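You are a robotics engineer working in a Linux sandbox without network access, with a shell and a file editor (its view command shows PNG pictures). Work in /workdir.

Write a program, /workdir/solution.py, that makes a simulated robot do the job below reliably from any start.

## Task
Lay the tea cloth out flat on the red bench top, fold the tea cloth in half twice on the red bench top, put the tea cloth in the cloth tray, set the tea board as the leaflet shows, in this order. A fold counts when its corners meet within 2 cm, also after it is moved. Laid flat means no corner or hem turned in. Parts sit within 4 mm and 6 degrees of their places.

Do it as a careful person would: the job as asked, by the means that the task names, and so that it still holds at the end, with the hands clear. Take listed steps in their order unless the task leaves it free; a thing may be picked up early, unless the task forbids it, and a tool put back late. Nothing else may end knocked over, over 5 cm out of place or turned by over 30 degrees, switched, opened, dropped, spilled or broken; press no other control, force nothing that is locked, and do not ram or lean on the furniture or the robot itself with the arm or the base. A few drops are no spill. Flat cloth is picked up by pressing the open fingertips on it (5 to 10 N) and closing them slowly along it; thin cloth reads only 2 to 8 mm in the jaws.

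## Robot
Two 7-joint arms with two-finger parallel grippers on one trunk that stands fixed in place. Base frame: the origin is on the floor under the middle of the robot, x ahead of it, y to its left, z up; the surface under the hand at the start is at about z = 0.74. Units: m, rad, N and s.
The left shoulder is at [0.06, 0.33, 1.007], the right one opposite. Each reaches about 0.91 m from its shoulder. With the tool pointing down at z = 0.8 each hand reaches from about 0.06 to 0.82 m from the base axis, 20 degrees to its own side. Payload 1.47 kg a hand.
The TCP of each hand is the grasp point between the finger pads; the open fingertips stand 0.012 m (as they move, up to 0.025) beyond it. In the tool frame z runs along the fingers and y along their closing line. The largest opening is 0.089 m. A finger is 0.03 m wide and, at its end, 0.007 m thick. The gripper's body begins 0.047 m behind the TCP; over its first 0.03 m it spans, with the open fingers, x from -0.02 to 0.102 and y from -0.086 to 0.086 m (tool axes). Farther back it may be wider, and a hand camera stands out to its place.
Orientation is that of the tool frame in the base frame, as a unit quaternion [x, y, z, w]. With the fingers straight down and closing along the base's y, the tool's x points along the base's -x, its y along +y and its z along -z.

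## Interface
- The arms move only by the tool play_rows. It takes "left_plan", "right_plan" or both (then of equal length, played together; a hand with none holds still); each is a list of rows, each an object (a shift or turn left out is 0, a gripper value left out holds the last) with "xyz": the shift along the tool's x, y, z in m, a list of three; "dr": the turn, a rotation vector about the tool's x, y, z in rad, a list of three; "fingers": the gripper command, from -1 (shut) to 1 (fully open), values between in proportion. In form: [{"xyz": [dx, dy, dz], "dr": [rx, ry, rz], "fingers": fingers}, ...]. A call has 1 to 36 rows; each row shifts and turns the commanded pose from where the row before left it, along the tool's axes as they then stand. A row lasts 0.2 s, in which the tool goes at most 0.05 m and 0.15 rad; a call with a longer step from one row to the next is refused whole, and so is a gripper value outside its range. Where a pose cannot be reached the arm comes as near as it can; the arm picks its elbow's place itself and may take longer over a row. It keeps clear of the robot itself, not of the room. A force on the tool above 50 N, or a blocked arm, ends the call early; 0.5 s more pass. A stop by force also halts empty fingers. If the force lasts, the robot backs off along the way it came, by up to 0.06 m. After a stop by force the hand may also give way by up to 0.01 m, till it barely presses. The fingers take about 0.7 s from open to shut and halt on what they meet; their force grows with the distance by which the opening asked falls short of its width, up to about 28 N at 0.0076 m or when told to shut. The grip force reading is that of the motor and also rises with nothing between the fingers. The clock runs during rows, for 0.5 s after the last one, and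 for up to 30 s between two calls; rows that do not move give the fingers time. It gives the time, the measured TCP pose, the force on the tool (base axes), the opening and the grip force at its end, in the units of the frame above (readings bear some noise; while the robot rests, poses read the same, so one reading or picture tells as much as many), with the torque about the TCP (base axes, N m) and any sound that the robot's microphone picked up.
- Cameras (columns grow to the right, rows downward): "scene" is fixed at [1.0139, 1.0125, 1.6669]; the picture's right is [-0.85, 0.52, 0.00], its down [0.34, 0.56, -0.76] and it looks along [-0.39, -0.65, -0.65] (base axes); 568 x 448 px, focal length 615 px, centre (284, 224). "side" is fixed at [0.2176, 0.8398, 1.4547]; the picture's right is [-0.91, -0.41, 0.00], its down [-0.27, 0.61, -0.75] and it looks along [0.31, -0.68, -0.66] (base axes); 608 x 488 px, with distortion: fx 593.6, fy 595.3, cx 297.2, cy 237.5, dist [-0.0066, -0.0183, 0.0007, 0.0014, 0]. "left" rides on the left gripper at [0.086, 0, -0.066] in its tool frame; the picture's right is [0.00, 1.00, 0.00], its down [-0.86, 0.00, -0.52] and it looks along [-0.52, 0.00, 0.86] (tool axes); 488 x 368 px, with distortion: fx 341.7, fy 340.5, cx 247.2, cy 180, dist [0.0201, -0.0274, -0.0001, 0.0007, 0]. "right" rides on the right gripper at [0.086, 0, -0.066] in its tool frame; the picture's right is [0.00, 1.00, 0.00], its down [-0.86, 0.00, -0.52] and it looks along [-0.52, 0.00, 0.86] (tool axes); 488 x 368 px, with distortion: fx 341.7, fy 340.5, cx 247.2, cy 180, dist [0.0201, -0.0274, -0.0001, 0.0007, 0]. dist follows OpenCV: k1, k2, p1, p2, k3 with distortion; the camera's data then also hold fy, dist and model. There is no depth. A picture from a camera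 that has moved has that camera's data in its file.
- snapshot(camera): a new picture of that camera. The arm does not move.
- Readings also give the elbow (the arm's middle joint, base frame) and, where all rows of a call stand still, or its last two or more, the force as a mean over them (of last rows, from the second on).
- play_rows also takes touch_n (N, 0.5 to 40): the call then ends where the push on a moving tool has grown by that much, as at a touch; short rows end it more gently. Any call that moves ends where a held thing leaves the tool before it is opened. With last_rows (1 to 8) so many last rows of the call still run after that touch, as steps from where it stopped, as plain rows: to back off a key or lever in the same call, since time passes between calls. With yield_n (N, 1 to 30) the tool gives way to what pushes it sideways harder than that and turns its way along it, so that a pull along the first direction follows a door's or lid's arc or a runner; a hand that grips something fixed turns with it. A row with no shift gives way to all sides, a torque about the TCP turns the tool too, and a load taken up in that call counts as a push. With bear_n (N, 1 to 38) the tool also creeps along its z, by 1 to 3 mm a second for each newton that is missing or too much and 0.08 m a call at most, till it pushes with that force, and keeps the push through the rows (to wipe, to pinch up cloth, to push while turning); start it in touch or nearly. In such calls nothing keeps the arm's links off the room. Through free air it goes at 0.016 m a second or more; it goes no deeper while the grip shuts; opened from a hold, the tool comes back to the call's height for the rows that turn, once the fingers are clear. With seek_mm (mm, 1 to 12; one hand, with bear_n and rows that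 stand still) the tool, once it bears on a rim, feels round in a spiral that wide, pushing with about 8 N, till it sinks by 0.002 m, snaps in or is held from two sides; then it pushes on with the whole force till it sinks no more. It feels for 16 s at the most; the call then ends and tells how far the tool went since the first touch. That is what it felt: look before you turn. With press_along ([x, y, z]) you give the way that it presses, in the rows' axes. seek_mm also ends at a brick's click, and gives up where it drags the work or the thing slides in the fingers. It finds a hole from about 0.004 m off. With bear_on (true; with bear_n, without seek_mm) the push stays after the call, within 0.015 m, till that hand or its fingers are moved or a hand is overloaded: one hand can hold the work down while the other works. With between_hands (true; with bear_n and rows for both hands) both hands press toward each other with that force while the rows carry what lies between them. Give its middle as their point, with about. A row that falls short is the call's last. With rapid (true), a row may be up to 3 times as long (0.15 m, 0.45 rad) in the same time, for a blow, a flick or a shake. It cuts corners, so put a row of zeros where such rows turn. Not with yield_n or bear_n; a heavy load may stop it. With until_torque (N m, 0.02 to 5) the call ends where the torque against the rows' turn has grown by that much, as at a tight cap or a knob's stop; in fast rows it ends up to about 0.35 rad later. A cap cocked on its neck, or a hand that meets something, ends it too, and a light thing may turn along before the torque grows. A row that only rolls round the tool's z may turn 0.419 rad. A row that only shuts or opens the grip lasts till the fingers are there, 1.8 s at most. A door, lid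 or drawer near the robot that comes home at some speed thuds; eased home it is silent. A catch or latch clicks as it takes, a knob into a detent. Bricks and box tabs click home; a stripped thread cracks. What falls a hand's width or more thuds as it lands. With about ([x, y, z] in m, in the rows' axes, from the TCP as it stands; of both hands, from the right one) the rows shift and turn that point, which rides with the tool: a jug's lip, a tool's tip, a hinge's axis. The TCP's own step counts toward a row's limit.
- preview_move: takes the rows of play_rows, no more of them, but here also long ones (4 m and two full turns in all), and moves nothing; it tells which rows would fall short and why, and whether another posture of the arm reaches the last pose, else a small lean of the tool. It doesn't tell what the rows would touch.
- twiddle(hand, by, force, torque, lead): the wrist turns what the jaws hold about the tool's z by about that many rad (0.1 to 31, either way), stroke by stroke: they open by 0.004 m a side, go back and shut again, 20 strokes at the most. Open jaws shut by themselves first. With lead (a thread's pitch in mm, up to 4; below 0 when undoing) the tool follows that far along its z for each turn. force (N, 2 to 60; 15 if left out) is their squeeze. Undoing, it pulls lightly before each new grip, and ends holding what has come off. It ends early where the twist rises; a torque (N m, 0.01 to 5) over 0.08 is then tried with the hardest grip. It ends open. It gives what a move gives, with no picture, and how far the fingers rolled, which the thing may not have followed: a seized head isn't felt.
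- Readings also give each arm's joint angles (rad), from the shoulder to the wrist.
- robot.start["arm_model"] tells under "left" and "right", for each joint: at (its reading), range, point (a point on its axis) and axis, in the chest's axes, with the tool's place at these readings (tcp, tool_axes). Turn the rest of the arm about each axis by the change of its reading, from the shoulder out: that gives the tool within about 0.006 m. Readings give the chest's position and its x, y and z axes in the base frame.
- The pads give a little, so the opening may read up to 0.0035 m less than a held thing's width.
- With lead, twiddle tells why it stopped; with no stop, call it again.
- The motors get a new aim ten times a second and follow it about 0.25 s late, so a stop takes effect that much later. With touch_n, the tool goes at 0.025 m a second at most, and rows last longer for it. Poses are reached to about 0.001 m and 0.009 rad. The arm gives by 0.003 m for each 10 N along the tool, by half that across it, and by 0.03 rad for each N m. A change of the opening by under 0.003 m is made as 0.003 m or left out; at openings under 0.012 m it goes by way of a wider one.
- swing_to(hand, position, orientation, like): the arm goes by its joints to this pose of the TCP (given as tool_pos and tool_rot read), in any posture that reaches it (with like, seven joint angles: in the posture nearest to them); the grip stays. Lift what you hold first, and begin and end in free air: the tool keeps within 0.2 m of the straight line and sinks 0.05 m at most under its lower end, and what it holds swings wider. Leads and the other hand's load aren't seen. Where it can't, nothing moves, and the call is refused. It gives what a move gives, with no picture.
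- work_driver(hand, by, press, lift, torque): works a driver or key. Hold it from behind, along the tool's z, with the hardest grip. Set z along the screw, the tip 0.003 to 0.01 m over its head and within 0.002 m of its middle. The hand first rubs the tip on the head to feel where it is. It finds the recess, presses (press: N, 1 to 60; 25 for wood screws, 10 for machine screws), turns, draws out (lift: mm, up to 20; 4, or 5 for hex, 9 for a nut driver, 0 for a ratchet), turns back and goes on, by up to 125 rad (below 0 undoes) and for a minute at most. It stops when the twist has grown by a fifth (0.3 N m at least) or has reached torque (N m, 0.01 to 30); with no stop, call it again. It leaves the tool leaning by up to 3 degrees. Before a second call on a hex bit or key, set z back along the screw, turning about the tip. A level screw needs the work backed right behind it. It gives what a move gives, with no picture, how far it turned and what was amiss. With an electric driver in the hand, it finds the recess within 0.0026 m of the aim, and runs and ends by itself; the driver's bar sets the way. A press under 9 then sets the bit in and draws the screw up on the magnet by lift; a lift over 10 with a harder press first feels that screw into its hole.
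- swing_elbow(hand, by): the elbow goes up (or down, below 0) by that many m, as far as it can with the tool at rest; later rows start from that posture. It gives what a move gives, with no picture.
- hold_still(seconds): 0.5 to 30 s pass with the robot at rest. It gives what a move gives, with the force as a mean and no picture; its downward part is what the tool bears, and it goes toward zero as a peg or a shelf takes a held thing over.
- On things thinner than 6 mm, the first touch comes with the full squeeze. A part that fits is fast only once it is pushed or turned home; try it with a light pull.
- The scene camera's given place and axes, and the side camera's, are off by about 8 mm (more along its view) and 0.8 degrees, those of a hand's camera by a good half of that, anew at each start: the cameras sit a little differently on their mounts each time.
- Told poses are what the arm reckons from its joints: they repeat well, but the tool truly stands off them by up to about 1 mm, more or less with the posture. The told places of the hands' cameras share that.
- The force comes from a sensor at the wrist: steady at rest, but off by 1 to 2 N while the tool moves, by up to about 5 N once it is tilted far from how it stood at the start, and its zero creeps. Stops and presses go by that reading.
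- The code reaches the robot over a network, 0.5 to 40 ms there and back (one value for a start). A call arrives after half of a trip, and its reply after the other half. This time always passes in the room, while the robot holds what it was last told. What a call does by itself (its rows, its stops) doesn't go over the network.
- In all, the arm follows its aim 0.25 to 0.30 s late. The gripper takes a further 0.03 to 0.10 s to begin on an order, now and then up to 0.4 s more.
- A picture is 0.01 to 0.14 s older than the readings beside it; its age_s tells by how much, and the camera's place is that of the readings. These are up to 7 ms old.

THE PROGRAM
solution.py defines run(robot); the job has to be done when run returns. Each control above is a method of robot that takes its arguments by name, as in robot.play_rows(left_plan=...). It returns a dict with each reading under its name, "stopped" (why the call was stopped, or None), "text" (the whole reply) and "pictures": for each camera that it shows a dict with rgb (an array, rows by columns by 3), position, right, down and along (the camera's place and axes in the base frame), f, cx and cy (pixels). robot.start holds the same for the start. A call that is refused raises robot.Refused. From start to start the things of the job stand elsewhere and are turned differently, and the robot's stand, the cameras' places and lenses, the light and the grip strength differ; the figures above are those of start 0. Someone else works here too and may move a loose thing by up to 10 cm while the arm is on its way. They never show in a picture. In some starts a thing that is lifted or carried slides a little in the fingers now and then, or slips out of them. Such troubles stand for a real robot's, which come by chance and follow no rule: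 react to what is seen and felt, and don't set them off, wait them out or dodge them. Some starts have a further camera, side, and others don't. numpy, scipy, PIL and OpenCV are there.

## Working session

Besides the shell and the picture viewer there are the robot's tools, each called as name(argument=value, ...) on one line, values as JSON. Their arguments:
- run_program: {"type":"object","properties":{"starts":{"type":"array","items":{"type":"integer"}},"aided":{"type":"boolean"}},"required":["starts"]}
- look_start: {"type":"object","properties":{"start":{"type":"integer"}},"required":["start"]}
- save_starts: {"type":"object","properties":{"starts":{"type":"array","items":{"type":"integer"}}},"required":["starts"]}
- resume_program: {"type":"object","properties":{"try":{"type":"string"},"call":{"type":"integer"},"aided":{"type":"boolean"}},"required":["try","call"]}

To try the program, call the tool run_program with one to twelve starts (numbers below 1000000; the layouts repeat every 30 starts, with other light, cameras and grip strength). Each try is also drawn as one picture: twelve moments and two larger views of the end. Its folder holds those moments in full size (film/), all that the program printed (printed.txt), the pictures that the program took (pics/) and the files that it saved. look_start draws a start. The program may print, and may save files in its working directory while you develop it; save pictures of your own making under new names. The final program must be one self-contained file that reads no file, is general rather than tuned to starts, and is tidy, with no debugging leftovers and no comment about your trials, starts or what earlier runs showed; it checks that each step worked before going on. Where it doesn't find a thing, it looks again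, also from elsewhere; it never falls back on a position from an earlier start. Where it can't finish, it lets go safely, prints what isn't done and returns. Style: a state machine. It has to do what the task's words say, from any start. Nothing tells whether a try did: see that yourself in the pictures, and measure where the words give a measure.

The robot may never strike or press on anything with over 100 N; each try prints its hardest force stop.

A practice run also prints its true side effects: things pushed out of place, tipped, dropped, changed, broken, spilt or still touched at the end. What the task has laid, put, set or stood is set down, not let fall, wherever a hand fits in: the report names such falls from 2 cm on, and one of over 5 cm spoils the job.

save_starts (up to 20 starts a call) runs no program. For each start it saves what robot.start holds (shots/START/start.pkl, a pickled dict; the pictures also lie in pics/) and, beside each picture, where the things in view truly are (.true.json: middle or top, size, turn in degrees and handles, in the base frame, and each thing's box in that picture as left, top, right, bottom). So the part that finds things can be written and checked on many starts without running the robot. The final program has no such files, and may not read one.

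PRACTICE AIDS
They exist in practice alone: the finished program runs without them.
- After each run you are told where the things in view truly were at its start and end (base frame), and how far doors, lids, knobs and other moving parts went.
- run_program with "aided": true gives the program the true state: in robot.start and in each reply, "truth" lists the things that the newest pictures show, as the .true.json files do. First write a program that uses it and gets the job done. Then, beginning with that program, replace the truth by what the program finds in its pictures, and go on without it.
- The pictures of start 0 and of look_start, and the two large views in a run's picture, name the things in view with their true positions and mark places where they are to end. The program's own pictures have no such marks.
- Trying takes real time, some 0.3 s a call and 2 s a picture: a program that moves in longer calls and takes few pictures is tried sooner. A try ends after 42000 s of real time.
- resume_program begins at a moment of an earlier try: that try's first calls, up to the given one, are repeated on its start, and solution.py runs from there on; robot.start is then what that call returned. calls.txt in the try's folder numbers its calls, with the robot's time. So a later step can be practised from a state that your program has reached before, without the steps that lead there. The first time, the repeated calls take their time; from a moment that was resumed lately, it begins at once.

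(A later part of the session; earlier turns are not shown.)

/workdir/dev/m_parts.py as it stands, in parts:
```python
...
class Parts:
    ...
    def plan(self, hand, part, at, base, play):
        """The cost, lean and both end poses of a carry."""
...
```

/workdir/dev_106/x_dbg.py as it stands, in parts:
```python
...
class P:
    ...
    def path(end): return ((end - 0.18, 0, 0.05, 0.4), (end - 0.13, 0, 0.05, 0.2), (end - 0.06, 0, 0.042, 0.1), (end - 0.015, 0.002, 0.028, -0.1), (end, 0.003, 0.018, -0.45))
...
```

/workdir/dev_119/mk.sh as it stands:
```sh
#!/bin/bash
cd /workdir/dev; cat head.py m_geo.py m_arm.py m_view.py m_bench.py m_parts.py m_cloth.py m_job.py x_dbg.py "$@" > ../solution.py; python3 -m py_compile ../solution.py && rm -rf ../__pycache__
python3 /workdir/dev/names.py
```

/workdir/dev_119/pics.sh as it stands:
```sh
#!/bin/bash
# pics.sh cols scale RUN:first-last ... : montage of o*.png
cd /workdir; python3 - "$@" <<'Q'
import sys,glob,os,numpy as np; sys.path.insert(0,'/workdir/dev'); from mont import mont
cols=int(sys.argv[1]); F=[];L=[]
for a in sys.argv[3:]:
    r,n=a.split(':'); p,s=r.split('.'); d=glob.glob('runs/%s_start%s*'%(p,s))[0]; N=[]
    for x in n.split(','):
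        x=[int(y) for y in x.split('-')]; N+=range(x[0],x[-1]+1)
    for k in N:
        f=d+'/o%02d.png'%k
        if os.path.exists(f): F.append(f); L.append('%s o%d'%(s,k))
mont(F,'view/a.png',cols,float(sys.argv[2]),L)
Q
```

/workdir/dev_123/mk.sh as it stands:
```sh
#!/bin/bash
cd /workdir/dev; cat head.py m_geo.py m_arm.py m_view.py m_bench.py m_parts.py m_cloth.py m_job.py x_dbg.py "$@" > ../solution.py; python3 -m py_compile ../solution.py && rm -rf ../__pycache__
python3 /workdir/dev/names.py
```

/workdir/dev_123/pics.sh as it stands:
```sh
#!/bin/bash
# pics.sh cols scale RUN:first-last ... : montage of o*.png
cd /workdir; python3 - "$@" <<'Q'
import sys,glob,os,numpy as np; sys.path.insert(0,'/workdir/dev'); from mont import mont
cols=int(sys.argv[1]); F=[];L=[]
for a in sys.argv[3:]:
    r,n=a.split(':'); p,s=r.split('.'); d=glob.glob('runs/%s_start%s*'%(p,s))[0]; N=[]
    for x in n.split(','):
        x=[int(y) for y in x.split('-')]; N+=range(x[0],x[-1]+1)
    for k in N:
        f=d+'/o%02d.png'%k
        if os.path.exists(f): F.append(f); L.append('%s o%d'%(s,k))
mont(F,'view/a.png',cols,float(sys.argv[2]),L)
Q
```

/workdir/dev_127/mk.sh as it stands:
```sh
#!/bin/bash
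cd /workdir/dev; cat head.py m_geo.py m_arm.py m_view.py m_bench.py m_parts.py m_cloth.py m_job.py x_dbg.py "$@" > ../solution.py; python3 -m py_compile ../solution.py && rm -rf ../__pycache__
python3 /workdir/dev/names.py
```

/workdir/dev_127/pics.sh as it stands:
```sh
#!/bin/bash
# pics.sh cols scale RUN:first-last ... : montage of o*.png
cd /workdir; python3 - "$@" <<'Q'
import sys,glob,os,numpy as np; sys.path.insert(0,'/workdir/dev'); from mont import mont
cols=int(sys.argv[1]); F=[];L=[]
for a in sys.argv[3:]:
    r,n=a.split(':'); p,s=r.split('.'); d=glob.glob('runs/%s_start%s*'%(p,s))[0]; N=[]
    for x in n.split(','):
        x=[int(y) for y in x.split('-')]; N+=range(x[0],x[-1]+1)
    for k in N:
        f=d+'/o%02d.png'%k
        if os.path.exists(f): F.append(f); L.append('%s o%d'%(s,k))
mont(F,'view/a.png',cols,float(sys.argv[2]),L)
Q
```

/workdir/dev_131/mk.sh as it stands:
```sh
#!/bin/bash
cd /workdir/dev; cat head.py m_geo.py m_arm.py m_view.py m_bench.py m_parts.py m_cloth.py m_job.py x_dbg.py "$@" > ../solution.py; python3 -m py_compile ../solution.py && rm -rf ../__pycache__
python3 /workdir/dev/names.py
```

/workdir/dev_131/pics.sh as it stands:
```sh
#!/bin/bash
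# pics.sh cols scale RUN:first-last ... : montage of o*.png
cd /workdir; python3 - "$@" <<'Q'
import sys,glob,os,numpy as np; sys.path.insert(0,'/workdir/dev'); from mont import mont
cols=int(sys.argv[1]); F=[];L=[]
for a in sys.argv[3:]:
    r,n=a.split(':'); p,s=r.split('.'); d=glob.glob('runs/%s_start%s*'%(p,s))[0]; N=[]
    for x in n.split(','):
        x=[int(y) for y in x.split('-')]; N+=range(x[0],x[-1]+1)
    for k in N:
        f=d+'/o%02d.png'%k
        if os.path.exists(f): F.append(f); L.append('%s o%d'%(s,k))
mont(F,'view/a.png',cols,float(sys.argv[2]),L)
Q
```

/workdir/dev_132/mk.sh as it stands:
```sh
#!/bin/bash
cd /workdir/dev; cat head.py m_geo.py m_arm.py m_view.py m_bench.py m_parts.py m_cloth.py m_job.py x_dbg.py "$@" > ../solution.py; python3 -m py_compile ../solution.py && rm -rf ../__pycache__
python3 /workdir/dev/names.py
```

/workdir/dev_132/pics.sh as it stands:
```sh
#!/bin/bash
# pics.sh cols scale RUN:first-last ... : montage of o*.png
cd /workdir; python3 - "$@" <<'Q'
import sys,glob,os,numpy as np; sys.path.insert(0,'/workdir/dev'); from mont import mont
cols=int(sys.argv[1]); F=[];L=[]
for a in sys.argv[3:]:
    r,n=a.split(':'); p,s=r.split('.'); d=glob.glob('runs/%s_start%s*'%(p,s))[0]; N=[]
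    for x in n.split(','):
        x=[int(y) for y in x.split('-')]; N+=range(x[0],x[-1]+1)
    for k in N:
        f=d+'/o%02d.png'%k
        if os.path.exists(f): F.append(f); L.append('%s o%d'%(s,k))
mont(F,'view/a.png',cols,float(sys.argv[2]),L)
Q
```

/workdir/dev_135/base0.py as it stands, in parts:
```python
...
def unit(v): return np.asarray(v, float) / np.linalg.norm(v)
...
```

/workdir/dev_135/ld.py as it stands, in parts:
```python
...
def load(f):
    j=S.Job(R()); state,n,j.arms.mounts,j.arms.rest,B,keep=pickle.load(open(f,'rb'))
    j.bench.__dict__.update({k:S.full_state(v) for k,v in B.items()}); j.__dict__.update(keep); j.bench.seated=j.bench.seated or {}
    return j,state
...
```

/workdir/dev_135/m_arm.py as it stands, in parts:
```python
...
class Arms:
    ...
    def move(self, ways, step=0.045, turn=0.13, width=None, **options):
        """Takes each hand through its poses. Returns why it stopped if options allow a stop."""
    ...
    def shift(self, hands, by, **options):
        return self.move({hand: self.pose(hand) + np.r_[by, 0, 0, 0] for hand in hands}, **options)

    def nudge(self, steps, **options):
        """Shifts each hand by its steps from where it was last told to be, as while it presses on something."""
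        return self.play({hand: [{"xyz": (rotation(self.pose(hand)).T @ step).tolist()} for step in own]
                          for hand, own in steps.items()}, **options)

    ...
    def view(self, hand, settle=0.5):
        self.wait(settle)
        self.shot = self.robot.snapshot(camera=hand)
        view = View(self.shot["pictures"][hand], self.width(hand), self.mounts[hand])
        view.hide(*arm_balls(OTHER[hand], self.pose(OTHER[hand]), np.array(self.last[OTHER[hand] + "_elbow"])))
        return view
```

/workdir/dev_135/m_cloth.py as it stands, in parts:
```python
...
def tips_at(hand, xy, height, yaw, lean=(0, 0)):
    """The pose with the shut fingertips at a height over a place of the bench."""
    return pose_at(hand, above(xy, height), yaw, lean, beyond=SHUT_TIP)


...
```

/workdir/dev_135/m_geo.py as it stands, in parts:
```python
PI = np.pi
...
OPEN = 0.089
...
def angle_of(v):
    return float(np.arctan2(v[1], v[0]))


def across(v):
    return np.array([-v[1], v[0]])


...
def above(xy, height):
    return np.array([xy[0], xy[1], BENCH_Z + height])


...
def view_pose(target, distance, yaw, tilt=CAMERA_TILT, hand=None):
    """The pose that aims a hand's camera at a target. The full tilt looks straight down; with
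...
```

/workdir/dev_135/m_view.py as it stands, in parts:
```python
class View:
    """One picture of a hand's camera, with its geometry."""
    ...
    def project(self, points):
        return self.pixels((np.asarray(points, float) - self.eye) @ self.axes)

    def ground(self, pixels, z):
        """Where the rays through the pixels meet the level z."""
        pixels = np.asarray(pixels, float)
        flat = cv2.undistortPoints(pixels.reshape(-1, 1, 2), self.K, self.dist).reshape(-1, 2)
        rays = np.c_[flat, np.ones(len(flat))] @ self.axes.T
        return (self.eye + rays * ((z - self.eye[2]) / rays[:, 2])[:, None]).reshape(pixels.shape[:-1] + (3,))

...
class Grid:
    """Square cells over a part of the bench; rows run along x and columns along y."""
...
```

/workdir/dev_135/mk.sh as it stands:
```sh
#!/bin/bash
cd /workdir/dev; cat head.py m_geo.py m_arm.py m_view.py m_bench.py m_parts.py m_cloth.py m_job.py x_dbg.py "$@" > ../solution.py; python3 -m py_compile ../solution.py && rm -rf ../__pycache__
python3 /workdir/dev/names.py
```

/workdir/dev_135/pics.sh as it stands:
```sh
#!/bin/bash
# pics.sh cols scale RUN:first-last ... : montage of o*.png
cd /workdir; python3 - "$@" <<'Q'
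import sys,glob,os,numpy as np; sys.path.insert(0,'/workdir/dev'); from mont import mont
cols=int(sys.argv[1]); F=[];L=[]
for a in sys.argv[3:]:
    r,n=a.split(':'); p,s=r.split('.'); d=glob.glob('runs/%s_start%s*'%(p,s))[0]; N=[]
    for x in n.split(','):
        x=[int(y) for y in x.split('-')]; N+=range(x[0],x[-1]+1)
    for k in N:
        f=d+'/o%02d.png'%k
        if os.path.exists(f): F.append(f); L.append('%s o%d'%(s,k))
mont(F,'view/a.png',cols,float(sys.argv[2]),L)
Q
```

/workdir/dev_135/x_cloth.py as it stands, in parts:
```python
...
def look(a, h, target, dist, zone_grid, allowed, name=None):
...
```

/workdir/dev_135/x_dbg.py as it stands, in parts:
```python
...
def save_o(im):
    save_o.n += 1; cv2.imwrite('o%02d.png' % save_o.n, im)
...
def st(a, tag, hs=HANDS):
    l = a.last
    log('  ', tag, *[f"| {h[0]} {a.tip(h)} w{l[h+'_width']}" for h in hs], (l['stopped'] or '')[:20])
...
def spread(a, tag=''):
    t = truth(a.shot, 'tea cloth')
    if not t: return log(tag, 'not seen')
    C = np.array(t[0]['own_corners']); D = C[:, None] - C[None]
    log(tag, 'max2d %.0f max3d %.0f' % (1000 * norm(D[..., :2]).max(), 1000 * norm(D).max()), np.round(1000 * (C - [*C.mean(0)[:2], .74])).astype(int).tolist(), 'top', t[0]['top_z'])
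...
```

```bash
cd /workdir; for s in 442 444 441 443; do sed -n '/^> fold/,$p' runs/136_start$s/log.txt | grep -E "^  o|^>|notch|shut \||edge \||chord" | cut -c1-150; done; sed -n '1,/^class Spreader/p' dev/m_cloth.py
```

```text
> fold call 589 t 1124.2 wall 1145
  o12 sides [149 296 150 297] area .513 cuts [3 5 8 3] dent 15 true (0.52 array([  5 293   5 291]) array([296 288]))
  o16 sides [324 173 220 152] area .468 cuts [20 10  2  3] dent 22 true (0.48 array([  8 288   5 282]) array([290 280]))
chord .057 tip to far end .253 length .306
  o18 sides [147 148 146 145] area .251 cuts [5 3 2 3] dent 2 true (0.26 array([ 5 17  4 14]) array([16 15]))
  o19 sides [147 148 146 145] area .251 cuts [3 3 2 2] dent 1 true (0.26 array([ 4 15  3 12]) array([13 14]))
notch .009
> stow call 653 t 1256.2 wall 1467
  o20 sides [147 148 146 145] area .251 cuts [4 4 1 2] dent 1 true (0.26 array([ 4 15  3 12]) array([13 14]))
   shut | l [.443 .081 .744] w0.0077 
   edge | l [.44  .081 .755] w0.0072 
> judge_tray call 671 t 1298.6 wall 1558
  o21 sides [143 150 142 140] area .242 cuts [ 4  3 -2  4] dent 1 true (0.26 array([ 3 18  4 16]) array([17 17]))
notch .009
> survey call 678 t 1307.4 wall 1563
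> fold call 405 t 824.8 wall 1045
  o14 sides [148 299 151 289] area .507 cuts [1 5 7 2] dent 14 true (0.51 array([ 10 298   4 292]) array([297 293]))
  o18 sides [303 145 263 150] area .466 cuts [20 20  3  1] dent 29 true (0.47 array([ 15 291   4 279]) array([290 280]))
chord .056 tip to far end .253 length .299
  o20 sides [147 147 146 145] area .250 cuts [2 5 2 2] dent 1 true (0.26 array([12 20  4  8]) array([16  9]))
  o21 sides [146 147 146 144] area .250 cuts [1 3 3 2] dent 1 true (0.26 array([11 17  3  8]) array([16  8]))
notch .006
> stow call 468 t 949.0 wall 1319
  o22 sides [146 148 147 144] area .250 cuts [2 5 2 2] dent 1 true (0.26 array([11 17  3  8]) array([16  8]))
   shut | l [.449 .108 .743] w0.008 
   edge | l [.446 .108 .754] w0.0076 
> judge_tray call 486 t 989.3 wall 1412
  o23 sides [147 148 146 146] area .253 cuts [4 2 0 1] dent 1 true (0.27 array([12 18  2  8]) array([17  8]))
notch .010
> survey call 493 t 997.3 wall 1417
> fold call 272 t 561.0 wall 706
  o8 sides [148 298 150 292] area .509 cuts [6 1 8 0] dent 14 true (0.52 array([  4 294   4 295]) array([294 295]))
  o12 sides [306 146 264 152] area .469 cuts [20 20  3  4] dent 31 true (0.46 array([  5 279   4 278]) array([278 278]))
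chord .056 tip to far end .254 length .300
  o14 sides [146 147 146 145] area .250 cuts [3 3 1 5] dent 1 true (0.25 array([6 6 4 7]) array([7 4]))
  o15 sides [145 147 146 145] area .249 cuts [0 3 2 4] dent 1 true (0.25 array([6 6 4 7]) array([6 4]))
notch .006
> stow call 334 t 679.9 wall 991
  o16 sides [145 147 146 145] area .249 cuts [1 2 3 4] dent 1 true (0.25 array([6 6 4 7]) array([6 4]))
   shut | l [.449 .031 .743] w0.0069 
   edge | l [.446 .032 .754] w0.0069 
> judge_tray call 352 t 725.2 wall 1086
  o17 sides [147 151 141 140] area .244 cuts [8 2 1 0] dent 5 true (0.25 array([11 19  4  4]) array([15  8]))
notch .020
> survey call 360 t 735.3 wall 1093
> fold call 304 t 596.1 wall 723
  o7 sides [149 302 150 291] area .512 cuts [3 5 9 4] dent 11 true (0.51 array([ 10 290   8 296]) array([297 289]))
  o11 sides [307 147 257 151] area .467 cuts [20 18  3  5] dent 25 true (0.45 array([ 10 282   4 284]) array([284 282]))
chord .053 tip to far end .263 length .303
  o13 sides [150 153 148 153] area .265 cuts [ 9  4  2 13] dent 6 true (0.26 array([ 4 15 13 12]) array([ 8 16]))
  o14 sides [150 153 148 154] area .266 cuts [ 9  3  1 14] dent 7 true (0.26 array([ 3 15 13 13]) array([10 16]))
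notch .016
> stow call 366 t 716.9 wall 1014
  o15 sides [150 153 147 154] area .265 cuts [ 7  2  1 12] dent 6 true (0.26 array([ 3 15 13 13]) array([10 16]))
   shut | l [.446 .012 .746] w0.0068 
   edge | l [.442 .015 .755] w0.0068 
> judge_tray call 385 t 764.6 wall 1123
  o16 sides [143 156 146 153] area .260 cuts [5 3 2 5] dent 2 true (0.27 array([ 2 16  5 14]) array([12 18]))
notch .009
> survey call 392 t 773.5 wall 1129
CLOTH_SIDE = 0.295
CHECK = 0.0297
FIRST_STRIPES = np.array([0.003, 0.025])  # how far from a hem the first stripe of the check may lie
SHUT_TIP = tip_length(0.003)
PLEAT, SMALL_PLEAT = 0.055, 0.044
HEM_INSET = 0.014
BLUNT = 0.0105
TOW_RANGE = 0.085
SIDE_OPENING = 0.06
FLAP_IN_JAWS = (0.243, 0.255, 0.268), (0.058, 0.039, 0.017)  # by the length of cloth outside the jaws, how far the hem lands beyond them
FLAP_TRACK = (  # in the second fold: how far the hand still has to go, its shift to the first fold, its height and its lean
    (0.18, 0, 0.05, 0.4), (0.13, 0, 0.05, 0.2), (0.06, 0, 0.042, 0.1), (0.015, 0.0015, 0.028, -0.1), (0, 0.0025, 0.018, -0.45))


def tips_at(hand, xy, height, yaw, lean=(0, 0)):
    """The pose with the shut fingertips at a height over a place of the bench."""
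    return pose_at(hand, above(xy, height), yaw, lean, beyond=SHUT_TIP)


def splay(hand, way):
    """The lean about a line along which both hands work that keeps each arm on its own side."""
    return -0.25 * SIDE[hand] * way[0] * across(way)


def level_lean(hand, xy, yaw, lean):
    """A lean together with what a far place needs, made about the closing line so that both fingertips stay level."""
    outward = tips_at(hand, xy, 0, yaw, lean)[4:] - lean
    return heading(yaw) * np.clip(heading(yaw) @ lean + outward @ outward / (outward @ heading(yaw) + 1e-9), -0.6, 0.6)


def outline_of(mask, grid):
    """The edge of a region, anticlockwise, as points 2 mm apart."""
    found = cv2.findContours(mask.astype(np.uint8), cv2.RETR_EXTERNAL, cv2.CHAIN_APPROX_NONE)[0]
    edge = max(found, key=len)[:, 0, ::-1].astype(float)
    edge = grid.low + grid.cell * ndimage.gaussian_filter1d(edge, 1.5, axis=0, mode="wrap")
    edge = np.vstack([edge, edge[:1]])
    run = np.r_[0, np.cumsum(norm(np.diff(edge, axis=0)))]
    even = np.arange(0, run[-1], 0.002)
    edge = np.c_[np.interp(even, run, edge[:, 0]), np.interp(even, run, edge[:, 1])]
    return edge if cv2.contourArea(edge.astype(np.float32), True) > 0 else edge[::-1]


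def fit_line(points):
    way = np.linalg.svd(points - points.mean(0), full_matrices=False)[2][0]
    return points.mean(0), way * np.sign(way @ (points[-1] - points[0]) + 1e-12)


def crossing(first, second):
    (p, e), (q, f) = first, second
    return p + e * np.linalg.solve(np.c_[e, -f], q - p)[0]


Hem = namedtuple("Hem", "way length")
Corner = namedtuple("Corner", "at hems skew index")
Lay = namedtuple("Lay", "grips pleat trail bearing")  # the pinches at a hem, which way along x the cloth is to trail, and which of its sides
Tuck = namedtuple("Tuck", "at outward depth")  # the middle of an edge that is turned under, the way that it faces, and how far it goes under


def bend_of(edge, span):
    """How far an outline turns at each point, over so many points to either side."""
    return np.angle(((np.roll(edge, -span, 0) - edge) @ [1, 1j]) / ((edge - np.roll(edge, span, 0)) @ [1, 1j]))


def peaks_of(bend, least):
    return np.flatnonzero((bend == ndimage.maximum_filter1d(bend, 15, mode="wrap")) & (bend > least))


def corners_of(edge):
    """The corners of an outline, with the straight edges that leave them."""
    corners = []
    for i in peaks_of(bend_of(edge, 9), 0.84):
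        lines, hems = [], []
        for way in (1, -1):
            points = edge[(i + way * np.arange(160)) % len(edge)]
            count = 10
            while count < 159:
                sag = (points[3:count + 1] - points[3]) @ across(unit(points[count + 1] - points[3]))
                if abs(sag).max() > 0.003 + 0.00005 * count:
                    break
                count += 1
            lines.append(fit_line(points[3:min(count, 36)]))
            hems.append(Hem(lines[-1][1], count * 0.002))
        angle = np.arccos(np.clip(hems[0].way @ hems[1].way, -1, 1))
        if 0.5 < angle < 2.3:
            tip = crossing(*lines)
            corners.append(Corner(tip if norm(tip - edge[i]) < 0.008 else edge[i], hems, abs(angle - PI / 2), i))
    return corners


def quad_of(edge):
    """The four corners that the straight sides of a roughly rectangular outline make."""
    box = cv2.boxPoints(cv2.minAreaRect((edge * 1000).astype(np.float32))) / 1000
    lines = []
    for p, q in zip(box, np.roll(box, -1, 0)):
        along, off = (edge - p) @ unit(q - p) / norm(q - p), abs((edge - p) @ across(unit(q - p)))
        points = edge[(along > 0.1) & (along < 0.9) & (off < 0.03)]
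        lines.append(fit_line(points if len(points) >= 10 else np.array([p, q])))
    return np.array([crossing(lines[i - 1], lines[i]) for i in range(4)])


def cloth_cells(view, grid, level):
    """The cells that show cloth at a level. Above that of the bench it lies in the tray, whose wood is nearer to its tint."""
    image, shown = view.plan(grid, BENCH_Z + level, view.tints())
    mask = shown & (image[..., 0] > (0.345 if level > 0.01 else 0.3)) & (image[..., 1] > -0.17) & (image[..., 2] > -0.9)
    return ndimage.binary_opening(ndimage.binary_closing(mask, iterations=2))


def inward_of(edge, span):
    """The way into a region at each point of its outline."""
    ways = np.roll(edge, -span, 0) - np.roll(edge, span, 0)
    return ways[:, ::-1] * [-1, 1] / norm(ways)[:, None]


def beat_along(edge, light, grid):
    """For each point of an outline, how well the check repeats along it: well at a hem, badly at a fold on the bias."""
    rows = grid.sample(light, edge[:, None] + np.arange(0.004, 0.021, 0.004)[:, None] * inward_of(edge, 5)[:, None])
    rows -= ndimage.gaussian_filter1d(rows, 7, axis=0, mode="wrap")
    wave = rows.mean(1) * np.exp(2j * PI * 0.002 * np.arange(len(edge)) / CHECK)
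    real, imaginary, power = ndimage.gaussian_filter1d([wave.real, wave.imag, (rows ** 2).mean(1)], 10, mode="wrap")
    return 2 * (real ** 2 + imaginary ** 2) / (power + 1e-9)


def stripes_from(edge, light, grid):
    """For each point of an outline, the strength and phase of the stripes that run beside it, as a complex number."""
    depths = np.arange(0.003, 0.003 + CHECK, 0.001)
    rows = grid.sample(light, edge[:, None] + depths[:, None] * inward_of(edge, 9)[:, None])
    rows = rows.mean(1, keepdims=True) - rows
    return (rows * np.exp(2j * PI * depths / CHECK)).mean(1) / (rows.std(1) + 1e-9)


def weave_of(points, light):
    """The bearing of the check's stripes, within a quarter turn."""
    bearings = np.radians(np.arange(180))
    waves = np.exp(2j * PI / CHECK * points @ [np.cos(bearings), np.sin(bearings)])
    return bearings[abs((light - light.mean()) @ waves).reshape(2, -1).sum(0).argmax()]


class Sight:
    """The cloth as it lies in a picture."""

    def __init__(self, view, grid, allowed, level):
        image, shown = view.plan(grid, BENCH_Z + level)
        mask = largest(ndimage.binary_fill_holes(cloth_cells(view, grid, level) & allowed))
        self.area = mask.sum() * grid.cell ** 2
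        if self.area < 0.004:
            raise Trouble("the cloth is not in view")
        self.edge = outline_of(mask, grid)
        light = np.log(image[..., 0] + np.float32(10))
        self.beat, self.stripes = beat_along(self.edge, light, grid), stripes_from(self.edge, light, grid)
        self.centre = grid.points()[mask].mean(0)
        self.weave = weave_of(grid.points()[mask][::3], light[mask][::3])
        depth = ndimage.distance_transform_edt(mask)
        self.core = grid.points()[depth > 0.8 * depth.max()]
        self.inner = grid.points()[depth > min(0.028 / grid.cell, 0.8 * depth.max())]
        room = ndimage.distance_transform_edt(shown & allowed) * grid.cell
        self.corners = [c for c in corners_of(self.edge) if grid.sample(room, c.at) > 0.004]
        self.quad = quad_of(self.edge)
        self.sides = norm(self.quad - np.roll(self.quad, 1, 0))
        self.middles = (self.quad + np.roll(self.quad, 1, 0)) / 2
        self.tips, self.cuts = map(np.array, zip(*[self.corner_near(i) for i in range(4)]))

    def corner_near(self, i):
        """Where the hems at a corner of the quad meet, and how far short of that the cloth ends."""
        corner = self.quad[i]
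        out = unit(unit(corner - self.quad[i - 1]) + unit(corner - self.quad[i - 3]))
        at = np.argmax(self.edge @ out)
        lines = [fit_line(self.edge[(at + way * np.arange(14, 34)) % len(self.edge)]) for way in (1, -1)]
        if abs(lines[0][1] @ lines[1][1]) > 0.6:
            return corner, max((corner - self.edge[at]) @ out, 0.02)
        tip = crossing(*lines)
        return tip, max((tip - self.edge[at]) @ out, (corner - self.edge[at]) @ out - 0.003)

    def dent(self):
        """How far the outline falls back from the quad, away from its corners."""
        inward = np.array([(self.edge - p) @ across(unit(q - p)) for p, q in zip(self.quad, np.roll(self.quad, -1, 0))])
        return abs(inward).min(0)[norm(self.edge[:, None] - self.quad).min(1) > 0.02].max()

    def open_share(self):
        return self.area / CLOTH_SIDE ** 2

    def blunt_towards(self, way):
        """How much more is missing at the corners on the side that a way points to than at the others."""
        return np.sign((self.quad - self.centre) @ way) @ np.clip(self.cuts - 0.007, 0, 0.03)

    def hem_fit(self, way):
        """How well the stripes fit a hem on the side that a way points to."""
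        side = ((self.edge - self.centre) @ way > 0) & (abs((self.edge - self.centre) @ across(way)) < 0.09)
        return (self.stripes[side].mean() * np.exp(-2j * PI * FIRST_STRIPES / CHECK)).real.max()

    def short_towards(self, way):
        """How short the cloth is along a way, weighted by how likely it is turned under on that side."""
        doubt = np.clip(0.7 + 4 * (self.hem_fit(-way) - self.hem_fit(way)), -0.5, 1.3)
        return doubt * np.clip(CLOTH_SIDE - 0.012 - np.ptp(self.edge @ way), 0, 0.03)

    def corner_gap(self, bearing):
        """How far apart the corners of the folded cloth show in its outline, if its first fold faces about this way."""
        ways = self.middles - np.roll(self.middles, 2, 0)
        way = unit(ways[np.argmax(ways @ heading(bearing))])
        tips = [self.edge[np.argmax(self.edge @ (left * across(way) - back * way))] for left, back in ((1, 0.3), (0.3, 1))]
        return norm(tips[0] - tips[1])

    def is_flat(self):
        return self.open_share() > 0.97 and self.sides.min() > 0.285 and self.cuts.max() < BLUNT and self.dent() < 0.008

    def is_stack(self):
        return 0.12 < self.sides.min() and self.sides.max() < 0.175 and self.dent() < 0.02

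    def is_folded(self, bearing):
        return self.is_stack() and np.ptp(self.sides) < 0.017 and self.dent() < 0.01 and self.corner_gap(bearing) < 0.0205

    def stretches(self):
        """Stretches of the outline that may be hems, as their likelihood and indices, the likeliest first."""
        edge, count = self.edge, len(self.edge)
        bend = bend_of(edge, 12).clip(0, 1.5)
        total = np.r_[0, np.cumsum(np.tile(self.beat - 0.22, 3))] * 0.002
        first, steps = np.mgrid[:count, 60:152]
        last = (first + steps) % count
        scores = total[first + steps] - total[first] + norm(edge[last] - edge[first]) - 0.002 * steps + 0.02 * (bend[first] + bend[last])
        while scores.max() > 0.06:
            best = np.unravel_index(scores.argmax(), scores.shape)
            yield scores[best], (first[best] + np.arange(steps[best] + 1)) % count
            scores[abs((first + steps / 2 - first[best] - steps[best] / 2 + count / 2) % count - count / 2) < 70] = 0

    def span_and_sag(self, path):
        """How far apart the ends of a stretch are, and how far its points lie inward of the line between them."""
        points = self.edge[path] - self.edge[path[0]]
        return norm(points[-1]), points @ across(unit(points[-1]))

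    def tucks(self, tried):
        """The edges at which the cloth is narrower than it should be, the worst first, and those last that face ways already tried."""
        hull = cv2.approxPolyDP(cv2.convexHull((1000 * self.edge).astype(np.float32)), 3.5, True)[:, 0] / 1000
        options = []
        for start, end in zip(hull, np.roll(hull, -1, 0)):
            outward = across(unit(end - start)) * np.sign(across(end - start) @ (start - self.centre))
            depth = CLOTH_SIDE * abs(turned(outward, -self.weave)).sum() - np.ptp(self.edge @ outward)
            if depth > 0.008 and norm(end - start) > 0.014:
                doubt = np.clip(1 + 3 * (self.hem_fit(-outward) - self.hem_fit(outward)), 0.5, 1.5) if norm(end - start) > 0.15 else 1
                repeats = sum(outward @ way > 0.85 for way in tried)
                options.append((min(depth, norm(end - start) / 2) * doubt / (1 + 3 * repeats), Tuck((start + end) / 2, outward, depth)))
        dbg(log, "tucks", [(round(1000 * w), round(angle_of(t.outward), 1), round(1000 * t.depth)) for w, t in options])
        return [tuck for _, tuck in sorted(options, key=lambda option: -option[0])]

    def whole_hems(self):
        """The hems that lie nearly straight, anticlockwise: each end's place and the way along the hem from there."""
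        hems = []
        for score, path in self.stretches():
            span, sag = self.span_and_sag(path)
            if score > 0.085 and span > 0.235 and abs(sag).max() < 0.033:
                lines = [(self.edge[own[0]], *fit_line(self.edge[own[5:38]])) for own in (path, path[::-1])]
                hems.append([(middle + way * (way @ (end - middle)), way) for end, middle, way in lines])
        return hems

    def straight_sides(self):
        """The same for the sides of the quad, as far as the outline keeps to them."""
        hems = []
        for start, end in zip(self.quad, np.roll(self.quad, -1, 0)):
            way = unit(end - start) * np.sign(across(end - start) @ (self.centre - start))
            runs = (self.edge[abs((self.edge - start) @ across(way)) < 0.009] - start) @ way
            if len(runs) and np.ptp(runs) > 0.21:
                ends = [self.edge[np.argmin(norm(self.edge - start - run * way))] for run in (runs.min() + 0.02, runs.max() - 0.02)]
                hems.append([(ends[0] - 0.02 * way, way), (ends[1] + 0.02 * way, -way)])
        return hems

    def slack_hems(self):
        """Pairs of spots on the cloth that a slack hem may join, the likelier ones first. One spot is at the sharper end,
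        the other well short of the rounder end, where the cloth may be rolled under."""
        count, bend, options = len(self.edge), bend_of(self.edge, 9), []
        spots = self.edge + 0.018 * inward_of(self.edge, 9)
        for first, last in permutations(peaks_of(bend, 0.75), 2):
            path = (first + np.arange((last - first) % count + 1)) % count
            span, sag = self.span_and_sag(path)
            if 70 < len(path) < 165 and span > 0.11:
                detour = 0.002 * len(path) - span + sag.min()
                score = 0.002 * self.beat[path].sum() - 3 * detour + 0.08 * bend[path].min() + 0.04 * (bend[first] + bend[last])
                options.append((score, spots[path[[0, -28] if bend[first] > bend[last] else [-1, 27]]]))
        return [pair for _, pair in sorted(options, key=lambda option: -option[0])]


def lay_track(length, drag):
    """How far a hand still has to go, and its height, as it lays down what hangs from it."""
    arc = [(1.0, 1.0, 1.0), (0.66, 0.79, 0.5), (0.24, 0.39, 0.3), (0.06, 0.16, 0.2)]
    return ([(length + drag + 0.025, length + 0.025)]
            + [(length * far + drag * share, length * high) for far, high, share in arc] + [(0, 0.01)])


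def scrape_track(far):
    """The same for a cloth whose end is let down over an edge so far away, and then drawn back across it."""
    return [(far - run, high) for run, high in ((-0.025, 0.31), (-0.025, 0.235), (0.07, 0.185), (0.17, 0.09), (0.215, 0.04), (far - 0.01, 0.03), (far, 0.01))]


class Cloth:
    """Looks at the cloth, pinches it and lets it go."""

    def __init__(self, arms, bench):
        self.arms, self.bench = arms, bench
        self.inward, self.missed = {}, False

    def look(self, hand, at, distance=0.5, level=0.002, within=None):
        grid = Grid(at - 0.3, at + 0.3, 0.0015)
        self.arms.move({hand: view_pose(above(at - [0.06 * distance, 0], 0), distance, PI, hand=hand)}, width=OPEN)
        view = self.arms.view(hand)
        sight = Sight(view, grid, within.distance(grid.points()) < 0.04 if within else self.bench.open_cells(grid), level)
        dbg(show_sight, self, view, sight, grid)
        return sight

    def retire(self, hands):
        self.arms.shift(hands, [0, 0, 0.1])
        self.arms.park(hands)

    def lift_off(self, hands):
        """Takes hands off the cloth, slowly at first, and opens them in case it has caught between the fingers."""
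        self.arms.nudge({hand: [np.array([0, 0, z]) for z in (0.0007,) * 5 + (0.01, 0.015)] for hand in hands})
        self.arms.grip(hands, 0.06)
        self.retire(hands)

    def holds(self, hand):
        return 0.0006 < self.arms.width(hand) < 0.012

    def let_go(self):
        """Lays down whatever hangs from the hands, and takes them away."""
        arms, zone = self.arms, self.bench.zone
        holders = [hand for hand in HANDS if self.holds(hand) and arms.tip(hand)[2] > BENCH_Z + 0.04]
        away = [hand for hand in HANDS if hand not in holders and norm(arms.pose(hand)[:3] - arms.rest[hand][:3]) > 0.03]
        for hand in away:
            arms.grip([hand], np.clip(arms.width(hand) + 0.02, 0.05, OPEN))
        for hand in sorted(away, key=lambda hand: -arms.pose(hand)[0]):
            arms.shift([hand], [0, 0, max(BENCH_Z + 0.16 - arms.pose(hand)[2], 0)], step=0.02, rapid=False)
            arms.park([hand])
        if holders:
            arms.move({hand: [tips_at(hand, zone + [far, SIDE[hand] * 0.1], high, arms.pose(hand)[3])
                              for far, high in ((0.05, 0.3), (0.02, 0.15), (-0.1, 0.03))] for hand in holders}, step=0.03, rapid=False)
            arms.grip(holders, 0.05)
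            arms.shift(holders, [0, 0, 0.05], step=0.02, rapid=False)
            self.retire(holders)

    def grip_yaw(self, hand, place, way, turn=None):
        """The yaw for jaws that close along a way; with a turn, they are to lay out the cloth afterwards."""
        ends = [] if turn is None else [self.bench.zone + [x, SIDE[hand] * 0.15] for x in (-0.15, 0.15)]
        changes = np.array([0] + [turn + easy_yaw(hand, place) - easy_yaw(hand, end) for end in ends])

        def cost(yaw):
            strain = abs(twist(hand, place, yaw) + changes).max()
            facing = heading(yaw + (turn or 0))
            distances, heights = self.bench.surroundings(place - 0.09 * heading(yaw))
            return (max(strain, 2.2) + 10 * max(strain - 2.8, 0) + max(facing[1] * SIDE[hand], 0) + 0.05 * facing[0]
                    + 100 * max(0.045 - distances[heights > 0.07].min(), 0))
        return min((angle_of(way) + PI / 2, angle_of(way) - PI / 2), key=cost)

    def strain(self, places, yaws, splayed=False):
        """How hard it is for both hands to work at these places at once."""
        gap = min(arm_gap({hand: tips_at(hand, places[hand], z, yaws[hand], splayed * splay(hand, across(heading(yaws[hand])))) for hand in HANDS})
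                  for z in (0, 0.12))
        return 10 * sum(max(reach(hand, places[hand]) - 0.66, 0) for hand in HANDS) + 100 * max(-0.003 - gap, 0)

    def pinch(self, grips, width, lead=1.0, lift=0.025, splayed=False):
        """Gathers a pleat. Each hand's grip is the place of its outer finger, the way to its inner
        finger and its yaw; with a lead of 1 the inner finger stays put, with 0 both move alike."""
        arms = self.arms
        ways = {}
        for hand, (place, inward, yaw) in grips.items():
            middle = place + inward * (width / 2 + 0.0035)
            lean = level_lean(hand, middle, yaw, splayed * splay(hand, inward))
            ways[hand] = [pose_at(hand, above(middle, z), yaw, lean, tip_length(width)) for z in (0.12, 0.035)]
        arms.cross(ways, width=width)
        for hand in grips:
            arms.shift([hand], [0, 0, BENCH_Z - 0.008 - arms.tip(hand)[2]], step=0.005, touch_n=3)
        self.inward.update({hand: rotation(arms.pose(hand)).T @ np.r_[grips[hand][1], 0] for hand in grips})
        self.slide_jaws(grips, np.r_[np.arange(width, 0.0125, -0.006), 0], lead, 9)
        arms.shift(grips, [0, 0, lift], step=0.0125, rapid=False)
        dbg(st, arms, "held", grips)
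        if not all(self.holds(hand) for hand in grips):
            self.unpinch(grips, width, lead)
            raise Trouble("the pinch holds no cloth")

    def slide_jaws(self, hands, widths, lead, force):
        plans = {hand: [{}, {}] + [{"fingers": finger_command(new), "xyz": (self.inward[hand] * lead * (old - new) / 2).tolist()}
                                   for old, new in zip(widths, widths[1:])] + [{}] for hand in hands}
        self.arms.play(plans, bear_n=force)

    def unpinch(self, hands, width=PLEAT, lead=1.0, floor=0.002):
        """Presses the pleats down and draws them out again."""
        arms = self.arms
        arms.move({hand: arms.pose(hand) + [0, 0, BENCH_Z + floor - arms.tip(hand)[2], 0, 0, 0] for hand in hands}, step=0.01)
        self.slide_jaws(hands, np.r_[0.003, np.arange(0.012, width + 0.008, 0.006)], lead, 6)
        arms.shift(hands, [0, 0, 0.04], step=0.02, rapid=False)

    def slip_off(self, hand, width, *then):
        """Opens a hand a little and draws it back along its fingers."""
        arms = self.arms
        arms.grip([hand], width)
        pose = arms.pose(hand)
        arms.move({hand: [pose - np.r_[0.033 * rotation(pose)[:, 2], 0, 0, 0], *then]}, step=0.02)


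class Spreader(Cloth):
```

```bash
cd /workdir; ls runs/136_start442/film runs/136_start442/pics | tail -30 | tr '\n' ' '; python3 - <<'E'
import sys; sys.path.insert(0,'/workdir/dev')
from ld import *
ims=[]
for f in ['136_start442/sight19','136_start442/sight21','136_start444/sight21','136_start441/sight17']:
    d,low,t=pickle.load(open('/workdir/runs/%s.pkl'%f,'rb')); v=S.View.__new__(S.View); v.__dict__.update(d)
    c=np.array(t[0]['centre'][:2]); G=S.Grid(c-.11,c+.11,.0005); z=np.array(t[0]['own_corners'])[:,2].min()+.003
    im=v.plan(G,z)[0][::-1,::-1,::-1][:440,:440].copy()
    for k,q in enumerate(np.array(t[0]['own_corners'])):
        q=v.ground(v.project(q),z); px=tuple(np.round(np.array(G.shape)-1-(q[:2]-G.low)/G.cell).astype(int)[::-1].tolist()); cv2.circle(im,px,1,(0,255,255),-1)
    ims.append(im)
cv2.imwrite('/workdir/view/a.png',np.vstack([np.hstack(ims[:2]),np.hstack(ims[2:])]))
E
```

```text
614_left.json 614_left.png 642_left.json 642_left.png 659_left.json 659_left.png 669_right.json 669_right.png 672_right.json 672_right.png 675_right.json 675_right.png 682_left.json 682_left.png 684_right.json 684_right.png 689_scene.json 689_scene.png 698_left.json 698_left.png 709_left.json 709_left.png 712_left.json 712_left.png 715_left.json 715_left.png 731_left.json 731_left.png 734_left.json 734_left.png clock 07:19:11
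```

View /workdir/view/a.png

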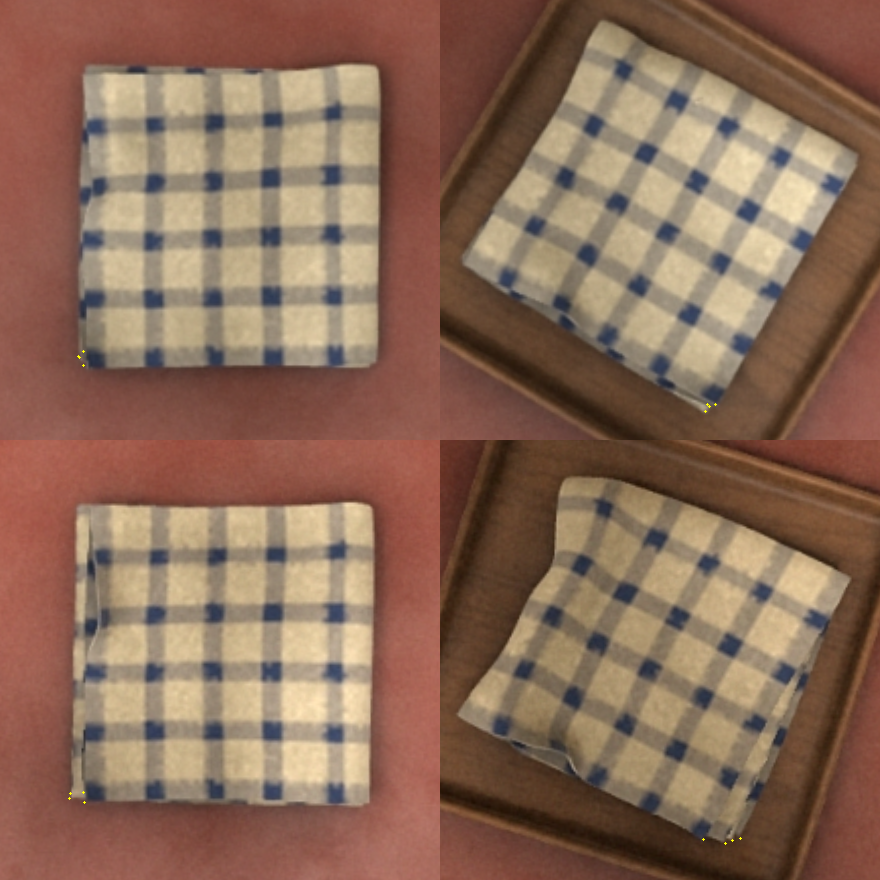

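```bash
cd /workdir/dev; cat > e53.py <<'E'
STOP_AT, RESUME, CAP, CORNER_SHOTS, RESUMED_STOP = (), {}, 600, False, ()
def low_shot(a, p, tag):
    a.move({'left': view_pose(above(p, 0.01), 0.25, -PI / 2 - 0.5, -0.55, 'left')}, width=OPEN); v = a.view('left'); spread(a, tag)
    save_o(v.rgb[40:300, 44:444, ::-1])
def on_resume(job):
    a, f = job.arms, job.folder
    s = f.look('left', job.cloth_at, 0.35, 0.008)
    c = s.quad[np.argmax(s.quad @ [-1, 1])]; d = s.quad[np.argmax(s.quad @ [1, 1])]; u = unit(d - c); n = -across(u)
    mid = c + 0.05 * u
    low_shot(a, mid, 'before')
    def pat(p, yaw):
        a.move({'left': [tips_at('left', p, h, yaw) for h in (0.1, 0.03)]}, width=0)
        a.shift(['left'], [0, 0, -0.035], step=0.004, touch_n=3)
        a.nudge({'left': [np.zeros(3)] * 10}, bear_n=6); st(a, 'pat', ['left'])
        a.nudge({'left': [np.array([0, 0, z]) for z in (0.0007,) * 5 + (0.01, 0.015, 0.03, 0.03)]})
    pat(c + 0.012 * u + 0.003 * n, angle_of(-u)); low_shot(a, mid, 'corner')
    for k in (0.04, 0.07, 0.1, 0.13): pat(c + k * u + 0.003 * n, angle_of(-u))
    low_shot(a, mid, 'hem')
    pat(c + 0.012 * u + 0.003 * n, angle_of(-u)); low_shot(a, mid, 'corner again')
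    raise SystemExit
E
./mk.sh e53.py
```

```text
(no output)
```

resume_program(try="136_start442", call=653, aided=true)

```text
start 442: the program ran to its end; ended at 1347 s after 45 calls; force stops 0; side effects: none; picture: runs/137_start442/film.png
truly, at the start (base frame, m): tea cloth middle [0.526, 0.188, 0.759], its own corners [[0.487, 0.269, 0.749], [0.472, 0.179, 0.741], [0.472, 0.111, 0.741], [0.598, 0.196, 0.743]], 24% lying open; red bench top top [0.675, 0.18, 0.74], turned -90.0 degrees; tray top [0.673, 0.527, 0.745], turned -121.0 degrees; tea board middle [0.397, 0.424, 0.751], turned -87.0 degrees; brewing pot middle [0.343, -0.074, 0.771], turned -16.0 degrees; leaf caddy middle [0.457, 0.013, 0.772], turned -32.0 degrees; tasting cup middle [0.677, -0.129, 0.759], turned -165.0 degrees; tasting cup middle [0.517, -0.233, 0.759], turned 42.0 degrees; tasting cup middle [0.376, -0.219, 0.759], turned -94.0 degrees; tasting cup middle [0.385, -0.331, 0.759], turned 144.0 degrees; tea strainer middle [0.639, 0.046, 0.762], turned -26.0 degrees; pot lid middle [0.337, 0.123, 0.755], turned 146.0 degrees; cloth tray middle [0.673, 0.527, 0.749], turned -121.0 degrees
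truly, at the end (base frame, m): tea cloth middle [0.411, 0.084, 0.744], its own corners [[0.34, 0.152, 0.755], [0.346, 0.155, 0.741], [0.344, 0.158, 0.743], [0.344, 0.154, 0.755]], 26% lying open; red bench top top [0.675, 0.18, 0.74], turned -90.0 degrees; tray top [0.673, 0.527, 0.745], turned -121.0 degrees; tea board middle [0.397, 0.424, 0.751], turned -87.0 degrees; brewing pot middle [0.34, 0.621, 0.771], turned 85.0 degrees; leaf caddy middle [0.501, 0.721, 0.772], turned 49.0 degrees; tasting cup middle [0.738, -0.18, 0.759], turned -168.0 degrees; tasting cup middle [0.509, -0.288, 0.759], turned 8.0 degrees; tasting cup middle [0.479, -0.381, 0.759], turned -96.0 degrees; tasting cup middle [0.385, -0.331, 0.759], turned 144.0 degrees; tea strainer middle [0.481, 0.62, 0.762], turned 35.0 degrees; pot lid middle [0.401, 0.701, 0.755], turned -129.0 degrees; cloth tray middle [0.673, 0.527, 0.749], turned -121.0 degrees
```

```bash
cd /workdir; cut -c1-200 runs/137_*/log.txt; dev/pics.sh 2 1.2 137.442:2-5
```

```text
clock 07:20:07
restored /workdir/runs/136_start442/state1256.2.pkl 1256.2
  o1 sides [148 146 145 146] area .251 cuts [4 1 3 4] dent 2 true (0.26 array([ 4 15  3 12]) array([13 14]))
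      max2d 6 max3d 15 [[-3 -3 15] [2 1 1] [0 3 3] [1 -1 15]] top .756
before max2d 6 max3d 15 [[-3 -3 15] [2 1 1] [0 3 3] [1 -1 15]] top .756
   pat | l [.35  .152 .744] w0.0 
corner max2d 7 max3d 16 [[-3 -3 15] [3 0 1] [0 3 3] [1 -1 15]] top .756
   pat | l [.378 .151 .745] w0.0 
   pat | l [.407 .151 .745] w0.0 
   pat | l [.437 .151 .744] w0.0 
   pat | l [.467 .15  .745] w0.0 
hem max2d 8 max3d 17 [[-3 -4 16] [3 1 1] [0 4 3] [1 -1 15]] top .756
   pat | l [.351 .152 .745] w0.0 
corner again max2d 7 max3d 16 [[-3 -3 15] [3 0 1] [1 3 3] [1 -1 15]] top .755
```

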